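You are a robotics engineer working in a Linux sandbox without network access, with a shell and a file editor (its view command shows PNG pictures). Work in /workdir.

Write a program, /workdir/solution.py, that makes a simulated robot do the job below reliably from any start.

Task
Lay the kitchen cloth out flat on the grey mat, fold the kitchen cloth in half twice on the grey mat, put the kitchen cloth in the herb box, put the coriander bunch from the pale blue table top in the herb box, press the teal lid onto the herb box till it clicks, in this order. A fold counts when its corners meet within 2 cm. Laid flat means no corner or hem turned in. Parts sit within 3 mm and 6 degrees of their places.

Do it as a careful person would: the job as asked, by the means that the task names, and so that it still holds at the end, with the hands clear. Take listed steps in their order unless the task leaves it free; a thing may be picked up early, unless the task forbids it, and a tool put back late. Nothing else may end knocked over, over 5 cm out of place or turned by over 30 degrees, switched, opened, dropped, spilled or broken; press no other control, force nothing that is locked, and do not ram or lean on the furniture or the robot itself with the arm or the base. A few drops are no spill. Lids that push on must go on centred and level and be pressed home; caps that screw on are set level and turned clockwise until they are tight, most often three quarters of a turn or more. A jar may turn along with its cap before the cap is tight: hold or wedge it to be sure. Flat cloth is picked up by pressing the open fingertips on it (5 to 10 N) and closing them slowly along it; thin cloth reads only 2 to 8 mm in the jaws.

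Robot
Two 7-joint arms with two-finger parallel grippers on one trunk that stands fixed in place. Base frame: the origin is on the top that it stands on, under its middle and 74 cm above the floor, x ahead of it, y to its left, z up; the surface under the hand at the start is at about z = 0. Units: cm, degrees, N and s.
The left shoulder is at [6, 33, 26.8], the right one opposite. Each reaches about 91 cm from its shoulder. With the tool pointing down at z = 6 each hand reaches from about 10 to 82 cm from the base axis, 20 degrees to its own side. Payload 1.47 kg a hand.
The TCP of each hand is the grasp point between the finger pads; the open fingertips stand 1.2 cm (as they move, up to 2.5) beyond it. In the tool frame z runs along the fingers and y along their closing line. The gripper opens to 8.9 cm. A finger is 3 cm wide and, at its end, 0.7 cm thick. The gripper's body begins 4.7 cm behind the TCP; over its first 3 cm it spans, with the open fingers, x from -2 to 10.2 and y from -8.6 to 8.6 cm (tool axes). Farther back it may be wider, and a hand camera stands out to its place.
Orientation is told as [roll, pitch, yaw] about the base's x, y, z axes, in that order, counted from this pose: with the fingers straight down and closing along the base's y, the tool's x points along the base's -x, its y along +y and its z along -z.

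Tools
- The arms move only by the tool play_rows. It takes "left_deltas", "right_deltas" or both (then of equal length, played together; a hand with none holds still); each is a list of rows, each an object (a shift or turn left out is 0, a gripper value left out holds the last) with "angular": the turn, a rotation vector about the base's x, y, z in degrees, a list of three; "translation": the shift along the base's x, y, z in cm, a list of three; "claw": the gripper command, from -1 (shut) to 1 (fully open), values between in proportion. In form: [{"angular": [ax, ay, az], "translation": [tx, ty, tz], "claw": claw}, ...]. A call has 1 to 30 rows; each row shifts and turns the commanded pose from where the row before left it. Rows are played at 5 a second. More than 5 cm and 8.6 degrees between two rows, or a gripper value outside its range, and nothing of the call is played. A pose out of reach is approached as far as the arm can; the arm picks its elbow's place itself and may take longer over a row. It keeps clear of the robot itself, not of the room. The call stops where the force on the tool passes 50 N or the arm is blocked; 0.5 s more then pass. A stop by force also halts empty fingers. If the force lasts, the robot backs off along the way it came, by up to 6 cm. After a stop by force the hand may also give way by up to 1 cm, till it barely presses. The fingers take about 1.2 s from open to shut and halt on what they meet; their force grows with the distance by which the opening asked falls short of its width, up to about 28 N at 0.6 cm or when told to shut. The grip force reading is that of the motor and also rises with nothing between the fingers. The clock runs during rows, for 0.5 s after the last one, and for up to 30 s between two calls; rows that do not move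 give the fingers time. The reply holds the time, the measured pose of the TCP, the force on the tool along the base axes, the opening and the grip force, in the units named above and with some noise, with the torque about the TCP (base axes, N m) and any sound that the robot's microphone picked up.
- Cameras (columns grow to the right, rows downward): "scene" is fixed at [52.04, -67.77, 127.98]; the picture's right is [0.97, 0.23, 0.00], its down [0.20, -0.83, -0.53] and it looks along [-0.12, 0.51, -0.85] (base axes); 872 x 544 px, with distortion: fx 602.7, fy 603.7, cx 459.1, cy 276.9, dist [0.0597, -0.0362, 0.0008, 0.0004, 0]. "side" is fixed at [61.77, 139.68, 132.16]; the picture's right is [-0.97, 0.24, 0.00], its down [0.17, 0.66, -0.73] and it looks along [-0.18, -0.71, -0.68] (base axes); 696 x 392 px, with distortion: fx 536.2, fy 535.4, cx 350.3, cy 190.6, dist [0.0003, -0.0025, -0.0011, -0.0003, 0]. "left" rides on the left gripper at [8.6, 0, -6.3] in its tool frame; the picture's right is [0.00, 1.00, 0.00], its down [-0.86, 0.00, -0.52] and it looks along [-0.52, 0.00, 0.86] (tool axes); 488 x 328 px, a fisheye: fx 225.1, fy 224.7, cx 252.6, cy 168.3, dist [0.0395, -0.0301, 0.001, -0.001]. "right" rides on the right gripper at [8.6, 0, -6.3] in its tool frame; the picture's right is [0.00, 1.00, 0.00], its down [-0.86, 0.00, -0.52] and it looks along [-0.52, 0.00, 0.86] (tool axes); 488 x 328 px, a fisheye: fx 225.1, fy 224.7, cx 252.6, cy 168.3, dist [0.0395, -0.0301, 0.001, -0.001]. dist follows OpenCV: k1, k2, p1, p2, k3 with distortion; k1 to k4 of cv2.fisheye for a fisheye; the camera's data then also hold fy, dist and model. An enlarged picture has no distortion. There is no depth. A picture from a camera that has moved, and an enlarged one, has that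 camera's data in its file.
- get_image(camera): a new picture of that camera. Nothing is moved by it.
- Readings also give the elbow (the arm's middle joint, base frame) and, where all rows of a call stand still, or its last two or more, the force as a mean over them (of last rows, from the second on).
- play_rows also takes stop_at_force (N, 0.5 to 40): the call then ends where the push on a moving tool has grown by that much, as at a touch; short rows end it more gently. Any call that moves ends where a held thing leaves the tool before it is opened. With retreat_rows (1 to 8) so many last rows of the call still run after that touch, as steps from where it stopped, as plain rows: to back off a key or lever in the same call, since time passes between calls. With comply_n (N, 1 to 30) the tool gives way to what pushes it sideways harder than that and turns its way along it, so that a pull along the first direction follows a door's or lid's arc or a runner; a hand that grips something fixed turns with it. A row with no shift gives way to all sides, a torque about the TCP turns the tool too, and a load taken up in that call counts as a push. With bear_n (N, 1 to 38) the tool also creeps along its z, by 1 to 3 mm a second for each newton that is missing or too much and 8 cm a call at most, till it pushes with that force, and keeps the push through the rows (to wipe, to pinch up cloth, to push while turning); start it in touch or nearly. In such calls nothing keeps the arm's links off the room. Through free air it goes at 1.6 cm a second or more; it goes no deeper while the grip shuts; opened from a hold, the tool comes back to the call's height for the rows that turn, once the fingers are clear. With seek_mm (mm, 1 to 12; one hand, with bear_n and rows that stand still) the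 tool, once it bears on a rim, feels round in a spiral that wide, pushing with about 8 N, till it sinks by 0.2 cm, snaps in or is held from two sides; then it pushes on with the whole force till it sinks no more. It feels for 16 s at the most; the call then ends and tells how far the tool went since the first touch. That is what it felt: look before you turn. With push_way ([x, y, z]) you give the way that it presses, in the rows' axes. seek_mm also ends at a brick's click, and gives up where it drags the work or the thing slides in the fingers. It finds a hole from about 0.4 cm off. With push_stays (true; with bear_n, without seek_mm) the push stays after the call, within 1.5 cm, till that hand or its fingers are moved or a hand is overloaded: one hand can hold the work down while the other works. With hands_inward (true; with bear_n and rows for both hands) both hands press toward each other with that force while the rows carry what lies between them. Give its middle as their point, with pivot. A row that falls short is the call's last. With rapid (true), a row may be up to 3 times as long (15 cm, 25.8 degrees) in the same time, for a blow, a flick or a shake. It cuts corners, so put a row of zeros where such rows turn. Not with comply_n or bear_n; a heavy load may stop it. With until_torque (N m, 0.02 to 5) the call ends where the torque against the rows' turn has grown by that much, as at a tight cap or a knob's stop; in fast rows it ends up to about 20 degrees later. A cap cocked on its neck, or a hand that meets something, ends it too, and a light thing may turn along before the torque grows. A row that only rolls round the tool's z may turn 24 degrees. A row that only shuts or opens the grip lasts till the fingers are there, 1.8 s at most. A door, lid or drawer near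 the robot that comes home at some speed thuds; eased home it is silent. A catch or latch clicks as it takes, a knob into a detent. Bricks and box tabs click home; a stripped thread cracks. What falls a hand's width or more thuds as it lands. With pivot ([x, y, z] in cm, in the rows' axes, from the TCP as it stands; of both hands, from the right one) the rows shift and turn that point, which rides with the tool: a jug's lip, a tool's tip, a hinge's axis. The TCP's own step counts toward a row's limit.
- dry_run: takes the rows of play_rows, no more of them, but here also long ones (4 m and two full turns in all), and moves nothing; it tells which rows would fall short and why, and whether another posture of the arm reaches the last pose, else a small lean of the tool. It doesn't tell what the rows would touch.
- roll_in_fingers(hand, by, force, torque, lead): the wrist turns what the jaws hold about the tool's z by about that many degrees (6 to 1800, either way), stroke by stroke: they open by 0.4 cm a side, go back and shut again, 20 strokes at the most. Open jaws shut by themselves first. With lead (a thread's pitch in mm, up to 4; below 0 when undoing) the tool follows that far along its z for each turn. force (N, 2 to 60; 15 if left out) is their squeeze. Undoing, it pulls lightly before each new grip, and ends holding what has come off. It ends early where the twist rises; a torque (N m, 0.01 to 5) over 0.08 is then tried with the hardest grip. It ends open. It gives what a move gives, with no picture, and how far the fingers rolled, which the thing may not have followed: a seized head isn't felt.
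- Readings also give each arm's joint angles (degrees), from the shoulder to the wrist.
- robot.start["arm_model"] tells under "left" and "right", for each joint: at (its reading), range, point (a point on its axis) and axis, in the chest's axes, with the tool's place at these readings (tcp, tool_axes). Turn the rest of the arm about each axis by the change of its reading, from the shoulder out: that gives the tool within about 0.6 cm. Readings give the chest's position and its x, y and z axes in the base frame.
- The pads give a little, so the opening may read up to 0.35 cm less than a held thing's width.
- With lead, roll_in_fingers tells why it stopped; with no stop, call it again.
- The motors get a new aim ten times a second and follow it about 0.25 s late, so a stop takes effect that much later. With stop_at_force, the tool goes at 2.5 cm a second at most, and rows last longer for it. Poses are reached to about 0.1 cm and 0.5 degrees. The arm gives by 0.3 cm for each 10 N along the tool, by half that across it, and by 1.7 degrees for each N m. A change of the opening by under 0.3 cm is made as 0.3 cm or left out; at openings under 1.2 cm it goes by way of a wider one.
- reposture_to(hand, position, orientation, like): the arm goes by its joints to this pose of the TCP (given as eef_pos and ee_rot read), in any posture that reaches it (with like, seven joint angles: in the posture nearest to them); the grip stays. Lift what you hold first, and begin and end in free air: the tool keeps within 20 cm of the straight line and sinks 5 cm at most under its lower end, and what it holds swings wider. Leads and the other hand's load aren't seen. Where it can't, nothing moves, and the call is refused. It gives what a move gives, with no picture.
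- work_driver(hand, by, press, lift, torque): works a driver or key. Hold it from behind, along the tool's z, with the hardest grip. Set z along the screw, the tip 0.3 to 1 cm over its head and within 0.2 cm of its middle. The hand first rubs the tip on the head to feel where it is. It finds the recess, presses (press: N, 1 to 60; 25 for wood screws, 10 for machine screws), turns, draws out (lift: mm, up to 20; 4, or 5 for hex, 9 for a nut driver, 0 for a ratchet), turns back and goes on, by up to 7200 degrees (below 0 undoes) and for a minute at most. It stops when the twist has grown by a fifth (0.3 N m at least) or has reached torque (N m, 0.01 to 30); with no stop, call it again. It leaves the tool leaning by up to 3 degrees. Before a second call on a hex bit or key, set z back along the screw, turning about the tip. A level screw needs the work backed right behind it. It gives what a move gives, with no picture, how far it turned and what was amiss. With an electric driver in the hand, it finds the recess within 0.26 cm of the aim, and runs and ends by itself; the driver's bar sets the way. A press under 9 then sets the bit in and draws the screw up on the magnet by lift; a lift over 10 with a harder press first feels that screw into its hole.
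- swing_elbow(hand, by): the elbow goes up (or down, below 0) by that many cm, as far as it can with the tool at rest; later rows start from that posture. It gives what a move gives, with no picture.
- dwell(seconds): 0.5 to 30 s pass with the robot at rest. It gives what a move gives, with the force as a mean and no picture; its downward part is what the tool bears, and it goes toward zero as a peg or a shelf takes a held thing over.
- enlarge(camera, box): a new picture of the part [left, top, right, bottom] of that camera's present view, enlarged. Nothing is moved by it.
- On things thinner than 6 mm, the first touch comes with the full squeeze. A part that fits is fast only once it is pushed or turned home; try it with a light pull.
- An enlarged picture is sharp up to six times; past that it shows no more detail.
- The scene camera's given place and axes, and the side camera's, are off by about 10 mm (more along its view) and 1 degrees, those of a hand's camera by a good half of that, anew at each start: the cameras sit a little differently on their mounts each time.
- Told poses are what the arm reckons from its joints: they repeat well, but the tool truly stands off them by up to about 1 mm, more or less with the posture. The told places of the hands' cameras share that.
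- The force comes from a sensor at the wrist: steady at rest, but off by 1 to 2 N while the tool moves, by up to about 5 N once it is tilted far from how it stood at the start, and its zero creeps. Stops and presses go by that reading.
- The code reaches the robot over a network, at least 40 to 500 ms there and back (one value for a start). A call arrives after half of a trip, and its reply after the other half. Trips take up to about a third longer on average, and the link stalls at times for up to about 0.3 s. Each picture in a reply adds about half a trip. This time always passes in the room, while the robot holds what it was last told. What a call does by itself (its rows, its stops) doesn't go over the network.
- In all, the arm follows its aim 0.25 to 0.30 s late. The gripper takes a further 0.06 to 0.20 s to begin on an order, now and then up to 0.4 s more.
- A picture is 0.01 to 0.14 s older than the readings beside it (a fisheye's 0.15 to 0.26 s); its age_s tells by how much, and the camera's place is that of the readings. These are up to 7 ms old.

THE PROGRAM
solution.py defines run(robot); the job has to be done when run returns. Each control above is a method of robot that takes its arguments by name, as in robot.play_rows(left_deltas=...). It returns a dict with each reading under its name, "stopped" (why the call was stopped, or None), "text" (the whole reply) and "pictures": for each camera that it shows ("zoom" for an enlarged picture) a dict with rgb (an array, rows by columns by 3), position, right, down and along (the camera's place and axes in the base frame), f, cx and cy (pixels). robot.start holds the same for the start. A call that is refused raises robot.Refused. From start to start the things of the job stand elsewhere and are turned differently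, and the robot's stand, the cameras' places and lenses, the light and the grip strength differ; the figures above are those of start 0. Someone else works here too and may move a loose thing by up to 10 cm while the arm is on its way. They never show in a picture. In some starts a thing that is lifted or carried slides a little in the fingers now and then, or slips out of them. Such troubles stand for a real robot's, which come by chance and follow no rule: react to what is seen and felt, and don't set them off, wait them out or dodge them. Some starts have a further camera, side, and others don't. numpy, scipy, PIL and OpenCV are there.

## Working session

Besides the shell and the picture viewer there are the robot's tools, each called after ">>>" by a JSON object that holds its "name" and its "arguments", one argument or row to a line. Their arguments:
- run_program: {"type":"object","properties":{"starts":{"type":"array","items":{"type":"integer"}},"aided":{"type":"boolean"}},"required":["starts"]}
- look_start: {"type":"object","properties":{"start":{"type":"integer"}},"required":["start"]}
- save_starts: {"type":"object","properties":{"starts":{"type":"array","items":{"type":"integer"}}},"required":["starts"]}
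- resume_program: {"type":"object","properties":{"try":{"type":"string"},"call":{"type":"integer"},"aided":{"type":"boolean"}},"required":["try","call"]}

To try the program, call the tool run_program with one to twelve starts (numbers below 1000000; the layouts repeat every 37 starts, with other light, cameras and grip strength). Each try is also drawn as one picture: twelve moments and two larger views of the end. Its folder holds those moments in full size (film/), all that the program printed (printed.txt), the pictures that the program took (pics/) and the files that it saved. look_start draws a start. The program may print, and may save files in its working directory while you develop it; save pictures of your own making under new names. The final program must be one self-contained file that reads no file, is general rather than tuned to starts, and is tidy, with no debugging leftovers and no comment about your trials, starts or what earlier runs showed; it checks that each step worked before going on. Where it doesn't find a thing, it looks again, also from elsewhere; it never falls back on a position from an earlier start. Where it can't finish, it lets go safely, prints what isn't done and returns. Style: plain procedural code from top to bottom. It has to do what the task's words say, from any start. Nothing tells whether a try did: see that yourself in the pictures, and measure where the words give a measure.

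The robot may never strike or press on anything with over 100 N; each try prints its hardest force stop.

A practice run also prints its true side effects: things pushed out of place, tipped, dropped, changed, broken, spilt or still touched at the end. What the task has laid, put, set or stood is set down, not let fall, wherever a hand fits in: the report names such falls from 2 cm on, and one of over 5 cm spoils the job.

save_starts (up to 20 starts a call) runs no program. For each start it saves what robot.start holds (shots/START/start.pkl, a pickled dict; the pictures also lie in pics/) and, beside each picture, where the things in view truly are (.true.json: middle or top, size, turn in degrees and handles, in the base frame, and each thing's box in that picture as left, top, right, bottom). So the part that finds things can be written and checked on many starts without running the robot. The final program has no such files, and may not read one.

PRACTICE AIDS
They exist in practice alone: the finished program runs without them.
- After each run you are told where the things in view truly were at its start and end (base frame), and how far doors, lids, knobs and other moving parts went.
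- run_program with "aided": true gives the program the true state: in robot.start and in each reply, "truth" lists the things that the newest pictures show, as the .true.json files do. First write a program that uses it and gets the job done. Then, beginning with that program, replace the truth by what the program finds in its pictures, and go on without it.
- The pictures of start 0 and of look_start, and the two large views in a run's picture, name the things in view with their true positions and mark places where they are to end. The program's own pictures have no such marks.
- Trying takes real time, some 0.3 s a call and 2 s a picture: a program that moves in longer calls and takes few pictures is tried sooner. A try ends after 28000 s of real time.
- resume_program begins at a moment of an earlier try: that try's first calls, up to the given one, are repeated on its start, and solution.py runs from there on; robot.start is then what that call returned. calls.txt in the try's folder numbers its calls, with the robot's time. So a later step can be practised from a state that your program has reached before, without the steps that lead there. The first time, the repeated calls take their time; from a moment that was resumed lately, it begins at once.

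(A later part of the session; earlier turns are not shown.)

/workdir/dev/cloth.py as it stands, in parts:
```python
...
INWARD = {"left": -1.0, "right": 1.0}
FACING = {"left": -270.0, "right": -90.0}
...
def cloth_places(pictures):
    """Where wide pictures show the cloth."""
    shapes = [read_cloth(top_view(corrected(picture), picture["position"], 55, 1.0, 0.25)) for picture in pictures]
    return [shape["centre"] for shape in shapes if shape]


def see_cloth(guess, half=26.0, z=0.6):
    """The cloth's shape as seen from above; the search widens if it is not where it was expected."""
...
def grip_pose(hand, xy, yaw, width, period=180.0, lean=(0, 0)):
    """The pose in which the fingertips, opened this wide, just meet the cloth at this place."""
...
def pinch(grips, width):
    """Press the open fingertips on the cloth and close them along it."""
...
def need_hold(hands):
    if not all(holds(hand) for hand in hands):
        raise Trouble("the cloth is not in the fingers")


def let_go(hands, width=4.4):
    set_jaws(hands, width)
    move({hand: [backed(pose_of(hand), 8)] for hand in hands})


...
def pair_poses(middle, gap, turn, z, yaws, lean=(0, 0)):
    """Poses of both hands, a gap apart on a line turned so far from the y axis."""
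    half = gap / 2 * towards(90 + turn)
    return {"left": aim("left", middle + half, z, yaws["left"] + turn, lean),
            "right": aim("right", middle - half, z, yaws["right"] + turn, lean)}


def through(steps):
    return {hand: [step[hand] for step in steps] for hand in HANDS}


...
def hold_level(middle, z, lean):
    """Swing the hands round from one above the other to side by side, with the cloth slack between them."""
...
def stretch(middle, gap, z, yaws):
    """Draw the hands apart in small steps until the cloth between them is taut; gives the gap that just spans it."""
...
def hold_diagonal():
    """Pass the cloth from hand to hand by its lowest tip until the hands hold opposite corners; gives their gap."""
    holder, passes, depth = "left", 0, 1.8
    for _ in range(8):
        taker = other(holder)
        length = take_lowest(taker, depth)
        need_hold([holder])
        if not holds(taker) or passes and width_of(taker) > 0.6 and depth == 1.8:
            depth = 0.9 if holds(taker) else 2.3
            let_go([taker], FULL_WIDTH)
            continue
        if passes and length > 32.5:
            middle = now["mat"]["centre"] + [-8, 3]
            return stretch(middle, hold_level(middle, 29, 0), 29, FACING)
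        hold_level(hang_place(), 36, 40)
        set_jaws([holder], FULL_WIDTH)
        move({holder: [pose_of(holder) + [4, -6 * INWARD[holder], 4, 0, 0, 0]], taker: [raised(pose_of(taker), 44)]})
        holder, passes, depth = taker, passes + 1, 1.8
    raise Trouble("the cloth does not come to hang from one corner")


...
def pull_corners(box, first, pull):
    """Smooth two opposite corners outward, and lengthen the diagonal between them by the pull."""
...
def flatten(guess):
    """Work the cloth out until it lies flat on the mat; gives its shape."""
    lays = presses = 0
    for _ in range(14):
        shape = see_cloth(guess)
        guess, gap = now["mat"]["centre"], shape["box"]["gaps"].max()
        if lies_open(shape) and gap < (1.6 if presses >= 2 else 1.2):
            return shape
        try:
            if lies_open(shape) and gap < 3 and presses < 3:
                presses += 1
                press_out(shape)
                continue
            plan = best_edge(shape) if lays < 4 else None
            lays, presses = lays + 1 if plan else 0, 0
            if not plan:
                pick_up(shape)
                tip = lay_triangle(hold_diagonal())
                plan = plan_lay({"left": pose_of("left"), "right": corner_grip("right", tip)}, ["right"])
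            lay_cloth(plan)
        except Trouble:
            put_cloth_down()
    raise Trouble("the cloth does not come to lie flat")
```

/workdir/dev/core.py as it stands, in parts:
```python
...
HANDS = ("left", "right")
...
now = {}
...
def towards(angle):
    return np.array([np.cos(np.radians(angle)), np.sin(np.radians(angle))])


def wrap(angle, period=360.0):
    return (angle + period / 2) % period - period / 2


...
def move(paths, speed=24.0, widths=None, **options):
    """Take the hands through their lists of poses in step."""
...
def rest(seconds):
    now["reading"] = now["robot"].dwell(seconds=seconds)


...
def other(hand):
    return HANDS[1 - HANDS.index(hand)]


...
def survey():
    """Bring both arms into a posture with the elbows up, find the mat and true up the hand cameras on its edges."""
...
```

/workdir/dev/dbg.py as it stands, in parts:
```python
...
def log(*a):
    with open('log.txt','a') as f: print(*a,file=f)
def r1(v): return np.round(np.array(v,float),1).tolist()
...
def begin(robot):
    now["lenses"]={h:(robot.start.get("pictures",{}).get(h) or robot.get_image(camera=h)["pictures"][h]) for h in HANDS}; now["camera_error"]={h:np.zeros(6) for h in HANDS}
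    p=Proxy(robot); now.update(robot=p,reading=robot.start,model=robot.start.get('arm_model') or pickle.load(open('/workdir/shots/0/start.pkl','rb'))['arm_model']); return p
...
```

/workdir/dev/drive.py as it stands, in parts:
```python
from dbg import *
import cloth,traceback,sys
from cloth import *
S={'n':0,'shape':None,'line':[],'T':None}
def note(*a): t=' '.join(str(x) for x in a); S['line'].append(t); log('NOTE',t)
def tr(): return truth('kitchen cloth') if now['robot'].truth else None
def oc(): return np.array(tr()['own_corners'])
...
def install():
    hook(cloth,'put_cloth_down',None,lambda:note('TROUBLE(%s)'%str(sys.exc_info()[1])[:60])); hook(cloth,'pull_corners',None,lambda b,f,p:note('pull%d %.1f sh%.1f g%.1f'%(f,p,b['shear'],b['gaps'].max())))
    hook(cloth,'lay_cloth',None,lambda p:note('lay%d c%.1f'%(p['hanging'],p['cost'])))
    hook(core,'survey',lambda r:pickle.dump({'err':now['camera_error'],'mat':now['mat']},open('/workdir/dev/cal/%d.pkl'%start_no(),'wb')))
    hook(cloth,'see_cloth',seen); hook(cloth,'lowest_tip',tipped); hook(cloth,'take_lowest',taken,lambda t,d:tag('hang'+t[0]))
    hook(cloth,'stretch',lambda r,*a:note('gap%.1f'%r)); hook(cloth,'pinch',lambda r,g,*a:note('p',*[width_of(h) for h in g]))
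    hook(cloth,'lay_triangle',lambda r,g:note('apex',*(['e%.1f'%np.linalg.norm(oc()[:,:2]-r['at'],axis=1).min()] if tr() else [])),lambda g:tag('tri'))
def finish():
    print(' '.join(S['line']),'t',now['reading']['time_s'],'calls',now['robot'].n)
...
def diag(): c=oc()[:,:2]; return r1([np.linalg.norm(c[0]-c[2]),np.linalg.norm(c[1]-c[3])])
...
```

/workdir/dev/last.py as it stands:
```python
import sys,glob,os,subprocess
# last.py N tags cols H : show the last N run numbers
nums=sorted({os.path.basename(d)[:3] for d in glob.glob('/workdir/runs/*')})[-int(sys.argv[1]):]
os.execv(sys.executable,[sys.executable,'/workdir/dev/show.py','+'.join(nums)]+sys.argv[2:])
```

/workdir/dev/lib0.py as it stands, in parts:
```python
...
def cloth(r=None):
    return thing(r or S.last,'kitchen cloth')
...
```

```bash
cd /workdir; python3 dev/last.py 1 w 3 330; tail -32 runs/094_start2/log.txt | cut -c1-170 | grep -v "^==" | head -40
```

```text
NOTE [0.0, 3.4, 2.8]
17 enlarge w211 scene w
18 play_rows w225 t273.6 
     l n4 [34.8, 25.4, 10.6] [19, 0, -135] F[1.1, -7.1, -3.1] w0.4 q[-38, -49, 54, 168, 71, 53, 4] e48.19
     r n4 [38.2, 10.2, 3.6] [38, 0, -45] F[0.0, 4.9, 5.0] w0.45 q[110, 64, -74, 130, -57, -49, 6] e38.22
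     cloth [[40.2, 8.0, 4.0], [41.6, 8.4, 3.1], [40.8, 7.3, 3.6], [39.7, 7.8, 4.0]] 0.21 top9.4
NOTE [0.0, 4.9, 5.0]
19 play_rows w233 t275.0 
     l n4 [32.8, 27.3, 4.1] [21, -10, -137] F[2.4, -8.6, 2.1] w0.45 q[-44, -21, 51, 168, 73, 39, -12] e55.29
     r n4 [37.5, 10.6, 3.3] [38, -1, -45] F[-0.3, 5.9, 2.8] w0.45 q[112, 64, -74, 130, -58, -47, 7] e38.3
     cloth [[39.5, 8.4, 3.8], [40.9, 8.9, 2.9], [40.0, 7.8, 3.5], [38.9, 8.2, 3.9]] 0.22 top5.6
NOTE [-0.3, 5.9, 2.8]
20 enlarge w236 scene w
21 play_rows w246 t277.4 
     l n1 [33.0, 27.2, 4.0] [21, -10, -137] F[0.1, -0.5, 1.0] w2.03 q[-44, -21, 52, 168, 73, 39, -12] e55.41
     r n1 [37.5, 10.8, 3.4] [38, -1, -45] F[0.9, -1.0, -0.2] w2.03 q[112, 64, -74, 130, -58, -47, 7] e38.3
     cloth [[38.8, 8.5, 4.1], [40.2, 8.8, 3.3], [38.8, 7.8, 3.6], [37.9, 8.4, 3.7]] 0.25 top4.1
22 play_rows w250 t278.5 
     l n2 [31.8, 30.6, 11.3] [20, -10, -136] F[0.2, -0.5, 0.7] w2.03 q[-44, -43, 36, 168, 55, 62, -4] e51.1
     r n2 [34.0, 6.8, 9.4] [38, 0, -45] F[1.0, -0.6, 0.0] w2.03 q[124, 56, -87, 141, -69, -47, 8] e43.17
     cloth [[38.5, 7.5, 1.4], [39.7, 7.9, 1.6], [38.5, 6.9, 0.7], [37.2, 7.2, 0.4]] 0.27 top1.7
23 play_rows w256 t283.6 
     l n22 [29.8, 18.0, 29.9] [0, 15, -180] F[0.0, -0.9, 0.0] w2.03 q[-24, -72, 37, 146, 36, 84, -4] e39.9
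     r n22 [36.0, -18.0, 33.0] [0, 0, 180] F[0.0, -0.5, -0.5] w2.03 q[93, 44, -111, 103, -139, -95, 159] e49.1
     cloth [[38.5, 7.5, 1.4], [39.7, 7.9, 1.6], [38.5, 6.9, 0.7], [37.2, 7.2, 0.4]] 0.27 top1.7
24 enlarge w259 left w
SEEN 2 area 216 [16.3, 12.9] gaps [0.5, 0.4, 0.1, 0.6] bulge 0.8 [35.6, 17.2] 143.6 sh-4.7 (0.27, 1.7, [[38.5, 7.5, 1.4], [39.7, 7.9, 1.6], [38.5, 6.9, 0.7], [37.2, 7.2, 
NOTE [0.27]
NOTE spread 2.9 2.6 [[0.0, 0.1, 0.4], [1.2, 0.5, 0.6], [0.0, -0.5, -0.3], [-1.3, -0.2, -0.6]] 1.7 [16.3, 12.9] [-0.8, -0.8]
```

View /tmp/m.png

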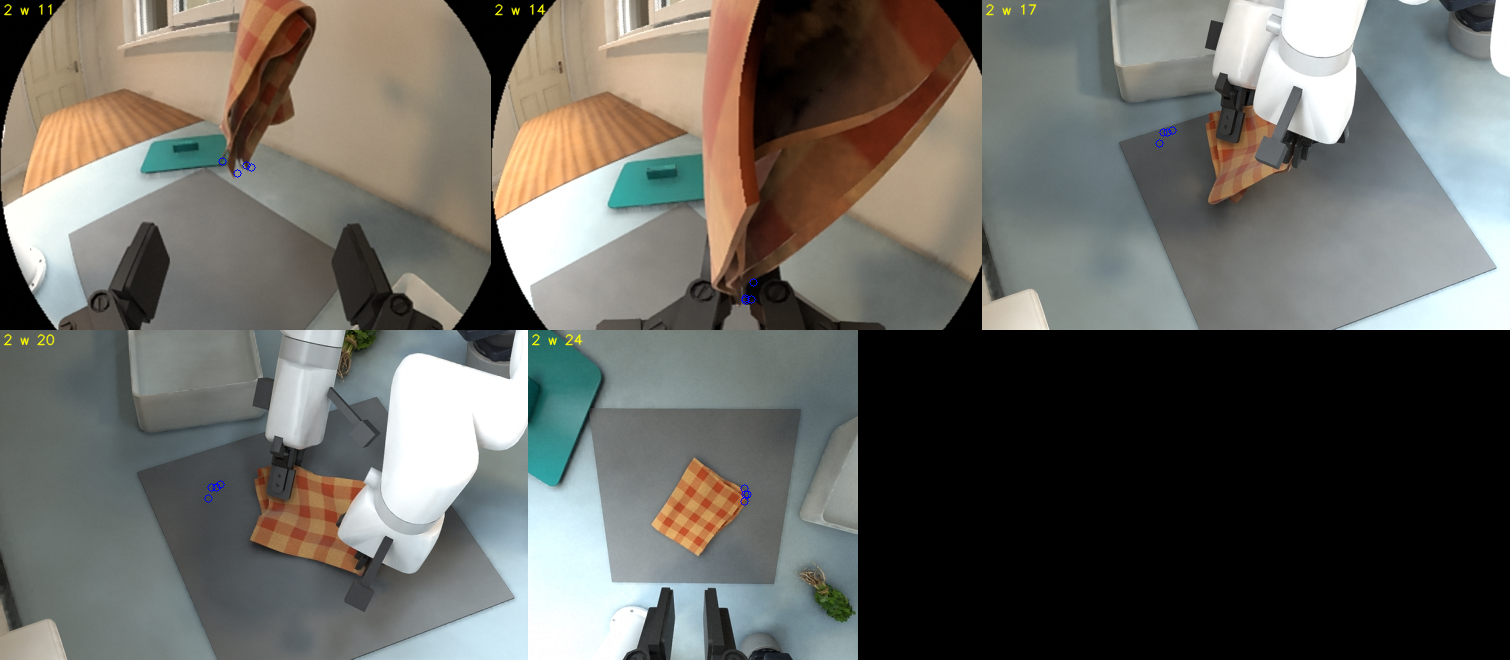

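```bash
cd /workdir; grep -h "SEEN" runs/080_start2/log.txt runs/094_start2/log.txt | cut -c1-260; for r in 081 082 083 084 085; do echo $r; grep -h "NOTE\|SEEN" runs/${r}_start*/log.txt | grep -v "NOTE \[" | cut -c1-230; done; cat runs/085_start2/solution.py
```

```text
SEEN 1 area 793 [32.2, 24.6] gaps [1.3, 0.2, 0.9, 0.3] bulge 1.1 [34.4, 18.3] 90.9 (0.97, 2.0, [[21.9, 0.7, 0.4], [46.9, 2.8, 0.4], [46.7, 34.4, 0.9], [22.4, 32.8, 0.6]])
SEEN 2 area 423 [32.6, 12.8] gaps [0.4, 0.3, 0.3, 0.4] bulge 0.5 [37.8, 17.8] 90.2 (0.51, 1.4, [[32.0, 0.8, 0.6], [32.2, 1.9, 0.4], [31.8, 34.2, 0.8], [32.3, 33.0, 1.3]])
SEEN 1 area 422 [32.6, 12.8] gaps [0.4, 0.3, 0.4, 0.3] bulge 0.6 [37.9, 17.7] 90.1 sh0.5 (0.51, 1.4, [[32.0, 0.8, 0.6], [32.2, 1.9, 0.4], [31.8, 34.2, 0.8], [32.3, 33.0, 1.3]])
SEEN 2 area 216 [16.3, 12.9] gaps [0.5, 0.4, 0.1, 0.6] bulge 0.8 [35.6, 17.2] 143.6 sh-4.7 (0.27, 1.7, [[38.5, 7.5, 1.4], [39.7, 7.9, 1.6], [38.5, 6.9, 0.7], [37.2, 7.2, 0.4]])
081
NOTE 1 35 6.5 0
SEEN 1 area 792 [32.2, 24.6] gaps [1.3, 0.3, 0.9, 0.3] bulge 1.1 [34.5, 18.3] 90.9 (0.97, 2.0, [[21.9, 0.7, 0.4], [46.9, 2.8, 0.4], [46.7, 34.4, 0.9], [22.4, 32.8, 0.6]])
NOTE p 0.35 1.2
NOTE hang [2.6, 4.5, 4.6, 5.3]
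SEEN 2 area 411 [32.4, 12.9] gaps [1.9, 0.2, 0.1, 0.4] bulge 1.8 [42.1, 15.8] 106.5 (0.5, 2.9, [[40.3, -1.9, 0.4], [43.3, -0.7, 0.5], [33.0, 30.1, 0.7], [33.6, 29.6, 1.2]])
082
NOTE 1 0 6.5 5
SEEN 1 area 793 [32.2, 24.6] gaps [1.3, 0.3, 0.9, 0.3] bulge 1.1 [34.4, 18.1] 90.9 (0.97, 2.0, [[21.9, 0.7, 0.4], [46.9, 2.8, 0.4], [46.7, 34.4, 0.9], [22.4, 32.8, 0.6]])
NOTE p 0.4 1.15
NOTE hang [2.6, 4.5, 4.6, 5.4]
SEEN 2 area 396 [32.3, 12.4] gaps [1.4, 0.1, 0.0, 0.3] bulge 1.2 [40.5, 18.2] 92.1 (0.48, 3.1, [[35.0, 1.2, 0.7], [35.6, 2.2, 0.5], [35.3, 34.5, 0.6], [35.9, 33.7, 1.2]])
083
NOTE 1 18 5.5 3
SEEN 1 area 792 [32.2, 24.6] gaps [1.3, 0.3, 0.9, 0.3] bulge 1.1 [34.5, 18.3] 90.9 (0.97, 2.0, [[21.9, 0.7, 0.4], [46.9, 2.8, 0.4], [46.7, 34.4, 0.9], [22.4, 32.8, 0.6]])
NOTE p 0.29 1.2
NOTE hang [2.6, 4.2, 4.8, 7.8]
SEEN 2 area 401 [32.6, 12.6] gaps [1.8, 0.0, 0.2, 0.4] bulge 1.6 [39.5, 17.8] 91.6 (0.48, 3.8, [[33.7, 1.3, 0.8], [34.4, 2.1, 0.5], [34.6, 34.3, 1.0], [36.4, 33.6, 0.8]])
084
SEEN 1 area 790 [32.1, 24.5] gaps [0.7, 0.1, 0.3, 0.2] bulge 0.6 [34.5, 18.3] 90.3 sh-3.1 (0.97, 2.0, [[21.9, 0.7, 0.4], [46.9, 2.8, 0.4], [46.7, 34.4, 0.9], [22.4, 32.8, 0.6]])
NOTE pull0 1.8 sh-3.1 g0.7
SEEN 2 area 810 [32.1, 25.0] gaps [0.4, 0.0, 0.0, 0.2] bulge 0.4 [34.5, 17.8] 90.8 sh-2.3 (0.99, 1.3, [[22.0, 0.7, 0.4], [47.7, 2.1, 0.4], [46.8, 34.4, 1.1], [22.2, 32.9, 0.9]])
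NOTE pull0 1.5 sh-2.3 g0.4
SEEN 3 area 771 [31.4, 24.4] gaps [0.8, 0.1, 0.1, 0.1] bulge 0.6 [33.7, 20.1] 93.6 sh4.5 (0.93, 1.6, [[22.1, 4.2, 0.4], [47.5, 4.2, 0.4], [45.4, 35.6, 0.9], [21.2, 35.8, 0.7]])
085
SEEN 1 area 793 [32.1, 24.6] gaps [0.7, 0.1, 0.3, 0.2] bulge 0.6 [34.4, 18.2] 90.4 sh-3.1 (0.97, 2.0, [[21.9, 0.7, 0.4], [46.9, 2.8, 0.4], [46.7, 34.4, 0.9], [22.4, 32.8, 0.6]])
NOTE pull0 3.1 sh-3.1 g0.7
SEEN 2 area 819 [32.3, 25.1] gaps [0.4, 0.0, 0.1, 0.1] bulge 0.3 [34.9, 17.5] 91.4 sh-1.6 (0.99, 1.2, [[22.6, 0.3, 0.4], [48.2, 1.8, 0.4], [47.2, 34.1, 1.0], [22.2, 32.5, 1.0]])
NOTE pull0 2.6 sh-1.6 g0.4
SEEN 3 area 827 [32.4, 25.3] gaps [0.3, 0.0, 0.0, 0.1] bulge 0.3 [35.6, 17.1] 91.9 sh-1.1 (1.0, 1.0, [[23.5, -0.2, 0.4], [49.2, 1.3, 0.4], [47.9, 33.8, 0.9], [22.7, 32.2, 1.0]])
import sys; sys.path.insert(0,'/workdir/dev')
from drive import *
def run(robot):
    m=resume(robot); v=variant()
    for k in range(3):
        b=cloth.see_cloth(m)['box']; note(diag(),'sh%.1f'%b['shear'],r1(b['gaps']),r1(b['centre']-m))
        if k==2 or abs(b['shear'])<.7: break
        cloth.pull_corners(b,int(b['shear']>0),0.345*abs(b['shear'])+[0.7,2.0][v%2])
    finish()
```

```bash
cd /workdir; for r in 086 087 088 089 090 091 092 093; do echo -n "$r "; grep -h "NOTE" runs/${r}_start*/log.txt | grep -v "NOTE \[" | cut -c6-230 | tr '\n' '|'; echo; done; grep -A12 "^hang" runs/091_start2/log.txt | grep "^P\|^hang"; grep "^P" runs/091_start2/log.txt;  grep "^P" runs/090_start2/log.txt
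```

```text
086 4.4 1.5 0 23|p 0.4|hang [[-4.9, 1.8, -19.3], [-4.6, 1.5, -19.7], [-5.9, 3.0, -19.9], [-5.4, 4.3, -18.4]]|spread 6.2 6.2 [[0.1, -1.9, 0.4], [0.2, -1.5, 0.1], [-1.5, -0.6, -0.2], [1.0, 4.2, -0.4]] 3.1 [16.1, 12.6] [3.2, 1.3]|
087 4.4 3.0 0 23|p 0.45|hang [[-7.3, -0.2, -18.5], [-5.9, -0.0, -18.9], [-6.4, 1.6, -19.4], [-5.9, 2.9, -18.0]]|spread 5.2 5.1 [[-1.3, -1.0, 0.1], [0.4, -1.4, 0.4], [-0.4, -1.0, -0.1], [1.2, 3.5, -0.4]] 2.7 [16.9, 13.1] [2.9, 1.4]|
088 4.4 1.5 25 23|p 0.8|hang [[-7.4, 0.2, -18.0], [-7.3, -0.1, -18.2], [-6.4, 0.8, -19.0], [-5.0, 2.7, -17.2]]|spread 6.8 6.8 [[-1.4, -1.8, 0.0], [-0.9, -1.5, 0.0], [-1.0, 0.1, 0.0], [3.1, 3.3, 0.0]] 3.7 [16.5, 12.4] [2.0, 1.2]|
089 5.5 4.5 0 22|p 0.35|hang [[-6.5, -3.0, -16.9], [-5.9, -2.1, -16.5], [-3.8, 1.3, -19.7], [-5.8, 1.6, -16.2]]|spread 4.4 4.4 [[-1.2, 0.2, 0.2], [-0.8, 0.7, -0.0], [2.0, -2.4, 0.1], [0.0, 1.5, -0.2]] 3.3 [18.2, 13.0] [3.4, 2.0]|
090 4.4 2.2 0 21|p 0.83|spread 3.1 3.0 [[0.3, -0.3, 0.4], [0.9, -0.5, 0.3], [0.1, -0.7, -0.2], [-1.2, 1.6, -0.6]] 3.1 [16.9, 13.1] [2.0, 6.2]|
091 4.4 2.2 0 21|p 0.83|spread 1.7 1.5 [[-0.8, 0.0, 0.2], [0.5, -0.3, 0.6], [0.6, -0.4, -0.1], [-0.2, 0.7, -0.6]] 2.4 [16.9, 13.0] [2.0, 7.2]|
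092 4.4 2.2 0 21|p 0.83|spread 3.4 3.2 [[-0.0, -0.8, 0.4], [0.6, -0.9, 0.4], [-0.2, -0.6, -0.2], [-0.3, 2.2, -0.5]] 2.1 [16.8, 12.9] [3.0, 6.9]|
093 4.4 2.2 0 21|p 0.4|spread 5.0 5.0 [[-1.5, -0.6, -0.1], [-0.1, -1.1, 0.4], [-0.0, -1.3, -0.0], [1.8, 3.1, -0.3]] 2.4 [17.0, 13.1] [1.9, 6.3]|
hang [[-6.4, -0.3, -19.3], [-5.9, -0.2, -19.6], [-5.8, 1.1, -20.1], [-5.5, 2.2, -18.6]]
P 4 17 [[-6.9, -4.4, 0.8], [-5.9, -4.3, 0.6], [-6.1, -3.1, 0.4], [-6.1, -1.2, 0.4]]
P 14 16 [[-7.7, -7.7, 0.7], [-6.5, -8.1, 0.8], [-6.5, -7.3, 0.4], [-6.7, -5.4, 0.4]]
P 28 7 [[-7.5, -16.2, 1.3], [-6.2, -16.5, 1.5], [-6.1, -16.3, 0.9], [-6.9, -14.9, 0.4]]
P 4 17 [[-6.9, -4.4, 0.8], [-5.9, -4.3, 0.6], [-6.1, -3.1, 0.4], [-6.1, -1.2, 0.4]]
P 14 16 [[-7.7, -7.7, 0.7], [-6.5, -8.1, 0.8], [-6.5, -7.3, 0.4], [-6.7, -5.4, 0.4]]
P 28 7 [[-7.5, -16.2, 1.3], [-6.2, -16.5, 1.5], [-6.1, -16.3, 0.9], [-6.9, -14.9, 0.4]]
P 33 3.3 [[-7.6, -17.9, 1.3], [-6.3, -18.2, 1.6], [-6.2, -18.3, 0.9], [-7.0, -17.2, 0.4]]
P 3 18.3 [[-6.5, -2.7, 0.6], [-6.2, -2.7, 0.5], [-7.3, -2.2, 0.4], [-7.4, 1.4, 0.4]]
P 11 17.5 [[-7.1, -4.4, 0.7], [-6.9, -4.5, 0.6], [-7.6, -3.9, 0.4], [-8.0, 0.4, 0.4]]
P 17 14 [[-7.2, -10.2, 1.2], [-6.7, -10.3, 1.1], [-7.6, -9.9, 0.7], [-8.3, -5.9, 0.4]]
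P 27 7 [[-6.8, -16.4, 1.2], [-6.3, -16.5, 1.1], [-7.1, -16.5, 0.8], [-8.6, -13.5, 0.4]]
P 32 3.3 [[-6.9, -18.1, 1.4], [-6.4, -18.3, 1.4], [-7.2, -18.4, 0.8], [-8.5, -16.2, 0.4]]
```

```bash
cd /workdir; python3 - <<'E'
import re,glob
for d in sorted(glob.glob('runs/06[05]_start*'))[:7]:
    L=open(d+'/log.txt').read().split('\n')
    idx=[i for i,l in enumerate(L) if l.startswith('NOTE gap')]
    for i in idx:
        out=[]
        j=i-1
        while j>0 and len(out)<9:
            if L[j].strip().startswith('r n') and L[j-1].strip().startswith('l n'):
                a=[eval(x) for x in re.findall(r'\[[^\]]*\]',L[j-1])]; b=[eval(x) for x in re.findall(r'\[[^\]]*\]',L[j])]
                n=int(re.search(r'n(\d+)',L[j]).group(1))
                out.append('%.1f:%.1f/%.1f'%(a[0][1]-b[0][1],a[2][1],b[2][1]))
                if n>4: break
            j-=1
        print(d[5:],L[i][5:],' '.join(out[::-1]))
    print([l[:200] for l in L if l.startswith('SEEN')][-1][-90:])
E
grep -h dwell -A0 runs/094_start2/log.txt | head -3
```

```text
060_start0 gap40.7 33.4:-0.5/0.2 34.6:-0.4/0.3 35.3:-0.6/-0.1 36.2:-0.4/0.2 37.3:-0.6/0.5 38.0:-0.6/0.0 38.9:-0.8/0.4 39.9:-1.1/0.9 40.7:-1.1/0.9
060_start0 gap22.5 18.8:0.0/0.2 19.7:-0.3/-0.1 20.5:-0.2/0.2 21.4:-0.7/0.3 22.3:-0.8/0.7 23.2:-1.8/1.4
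 (0.96, 2.0, [[51.5, -8.0, 0.9], [49.5, 17.0, 0.4], [19.9, 19.1, 1.4], [20.4, -4.6, 0.4]])
060_start15 gap38.2 31.7:-0.2/0.5 32.4:-0.2/0.4 33.5:-0.3/0.5 34.5:-0.2/0.4 35.2:-0.4/-0.3 36.2:-0.4/0.5 37.0:-0.3/0.4 38.0:-0.4/0.8 38.8:-1.0/1.3
060_start15 gap27.7 25.6:-0.1/0.6 26.4:-0.1/0.3 27.4:-0.2/0.6 28.1:-1.0/1.2
4 (0.9, 4.4, [[50.8, 20.0, 0.4], [26.1, 22.5, 0.6], [26.8, 52.9, 2.2], [47.2, 50.9, 0.4]])
8 (0.3, 5.9, [[23.4, 24.8, 0.1], [32.8, 23.0, 0.1], [30.0, 40.4, 0.1], [19.6, 43.3, 1.2]])
060_start3 gap38.9 32.3:-0.5/0.1 33.2:-0.8/0.0 33.9:-0.7/0.0 35.1:-0.8/0.0 35.8:-0.7/0.0 36.8:-0.7/-0.2 37.7:-1.0/0.2 38.5:-1.1/0.5 39.6:-1.5/1.0
060_start3 gap27.9 27.5:-0.5/0.1 28.0:-0.7/0.3 28.7:-3.2/2.5
(0.89, 3.5, [[49.1, -11.0, 0.4], [26.4, -6.8, 0.8], [26.1, 22.7, 0.4], [47.2, 21.4, 0.4]])
060_start5 gap37.8 32.0:-0.7/-0.2 32.9:-0.8/0.0 33.9:-0.6/0.4 34.8:-0.7/0.2 35.7:-0.5/0.3 36.6:-0.8/0.0 37.5:-1.1/0.5 38.3:-1.7/0.8
 (0.26, 4.9, [[18.4, 34.1, 0.3], [28.0, 36.6, 0.1], [23.1, 52.3, 0.2], [15.6, 43.4, 0.3]])
 (0.25, 6.6, [[21.8, 42.9, 0.1], [29.6, 44.0, 0.1], [29.2, 59.6, 0.3], [19.7, 53.5, 0.1]])
065_start0 gap26.8 25.9:-0.4/0.3 26.7:-0.6/0.3 27.3:-2.1/1.5
 (0.88, 4.6, [[50.4, -9.2, 0.4], [24.7, -8.6, 1.0], [27.6, 23.4, 1.0], [45.3, 21.4, 0.4]])
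1 dwell w1 t237.7 seconds=0.5
--
10 dwell w120 t261.1 seconds=1.5
```

```bash
cd /workdir; python3 - <<'E'
s=open('dev/cloth.py').read()
s=s.replace('''            middle = now["mat"]["centre"] + [-8, 3]
            return stretch(middle, hold_level(middle, 29, 0), 29, FACING)
''','''            return hold_level(now["mat"]["centre"] + [-8, 3], 29, 0) + 5
''')
s=s.replace('''                presses += 1
                press_out(shape)
''','''                presses += 1
                pull_corners(shape["box"], shape["box"]["gaps"].argmax() % 2, 0.5)
''')
open('dev/cloth.py','w').write(s)
E
cat > dev/folds.py <<'E'
from cloth import *


def fold_lengthwise(box):
    """Pinch up the cloth at both ends of its middle line and trail the two hanging halves down, one on the other."""
    turn, gap = wrap(box["angle"] - 90, 180), box["size"][0] - 3.2
    pinch({hand: grip_pose(hand, box["centre"] - INWARD[hand] * gap / 2 * towards(90 + turn), FACING[hand] + turn, 4.4, 360)
           for hand in HANDS}, 4.4)
    start, gap = now["mat"]["centre"] - [10, 0], gap - 0.5
    move(through([pair_poses(0.7 * box["centre"] + 0.3 * start, gap, 0.7 * turn, 11, FACING),
                  pair_poses(start, gap, 0, 17, FACING)]), speed=14)
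    rest(1)
    need_hold(HANDS)
    steps = [pair_poses(start + [run, 0], gap, 0, z, FACING, (-lean, 0)) for run, z, lean in ((6, 13.5, 0), (13, 7, 16))]
    landings = {hand: grip_pose(hand, start + [16.6, -INWARD[hand] * gap / 2], FACING[hand], 1.5, 360, (-35, 0)) for hand in HANDS}
    move(through(steps + [landings]), speed=14)
    let_go(HANDS, 1.5)
E
sed -i 's/^import cloth,traceback,sys/import cloth,folds,traceback,sys/; s/^from cloth import \*/from folds import */' dev/drive.py
cat >> dev/drive.py <<'E'
def pairs():
    c=oc(); return [r1(c[i]-c[j]) for i,j in min((((0,1),(3,2)),((0,3),(1,2))),key=lambda q:sum(np.linalg.norm(c[i]-c[j]) for i,j in q))]
E
cat > solution.py <<'E'
import sys; sys.path.insert(0,'/workdir/dev')
from drive import *
def run(robot):
    robot=begin(robot); install()
    try:
        b=cloth.flatten(cloth_places(core.survey())[0])['box']; note('FLAT@%d sh%.1f'%(robot.n,b['shear']),r1(b['gaps']),diag())
        folds.fold_lengthwise(b); b=cloth.see_cloth(now['mat']['centre'])['box']; note('STRIP',pairs(),r1(b['size']),tr()['top_z'])
    except Exception as e: note('EXC',repr(e)); log(traceback.format_exc())
    finish()
E
```

```text
(no output)
```

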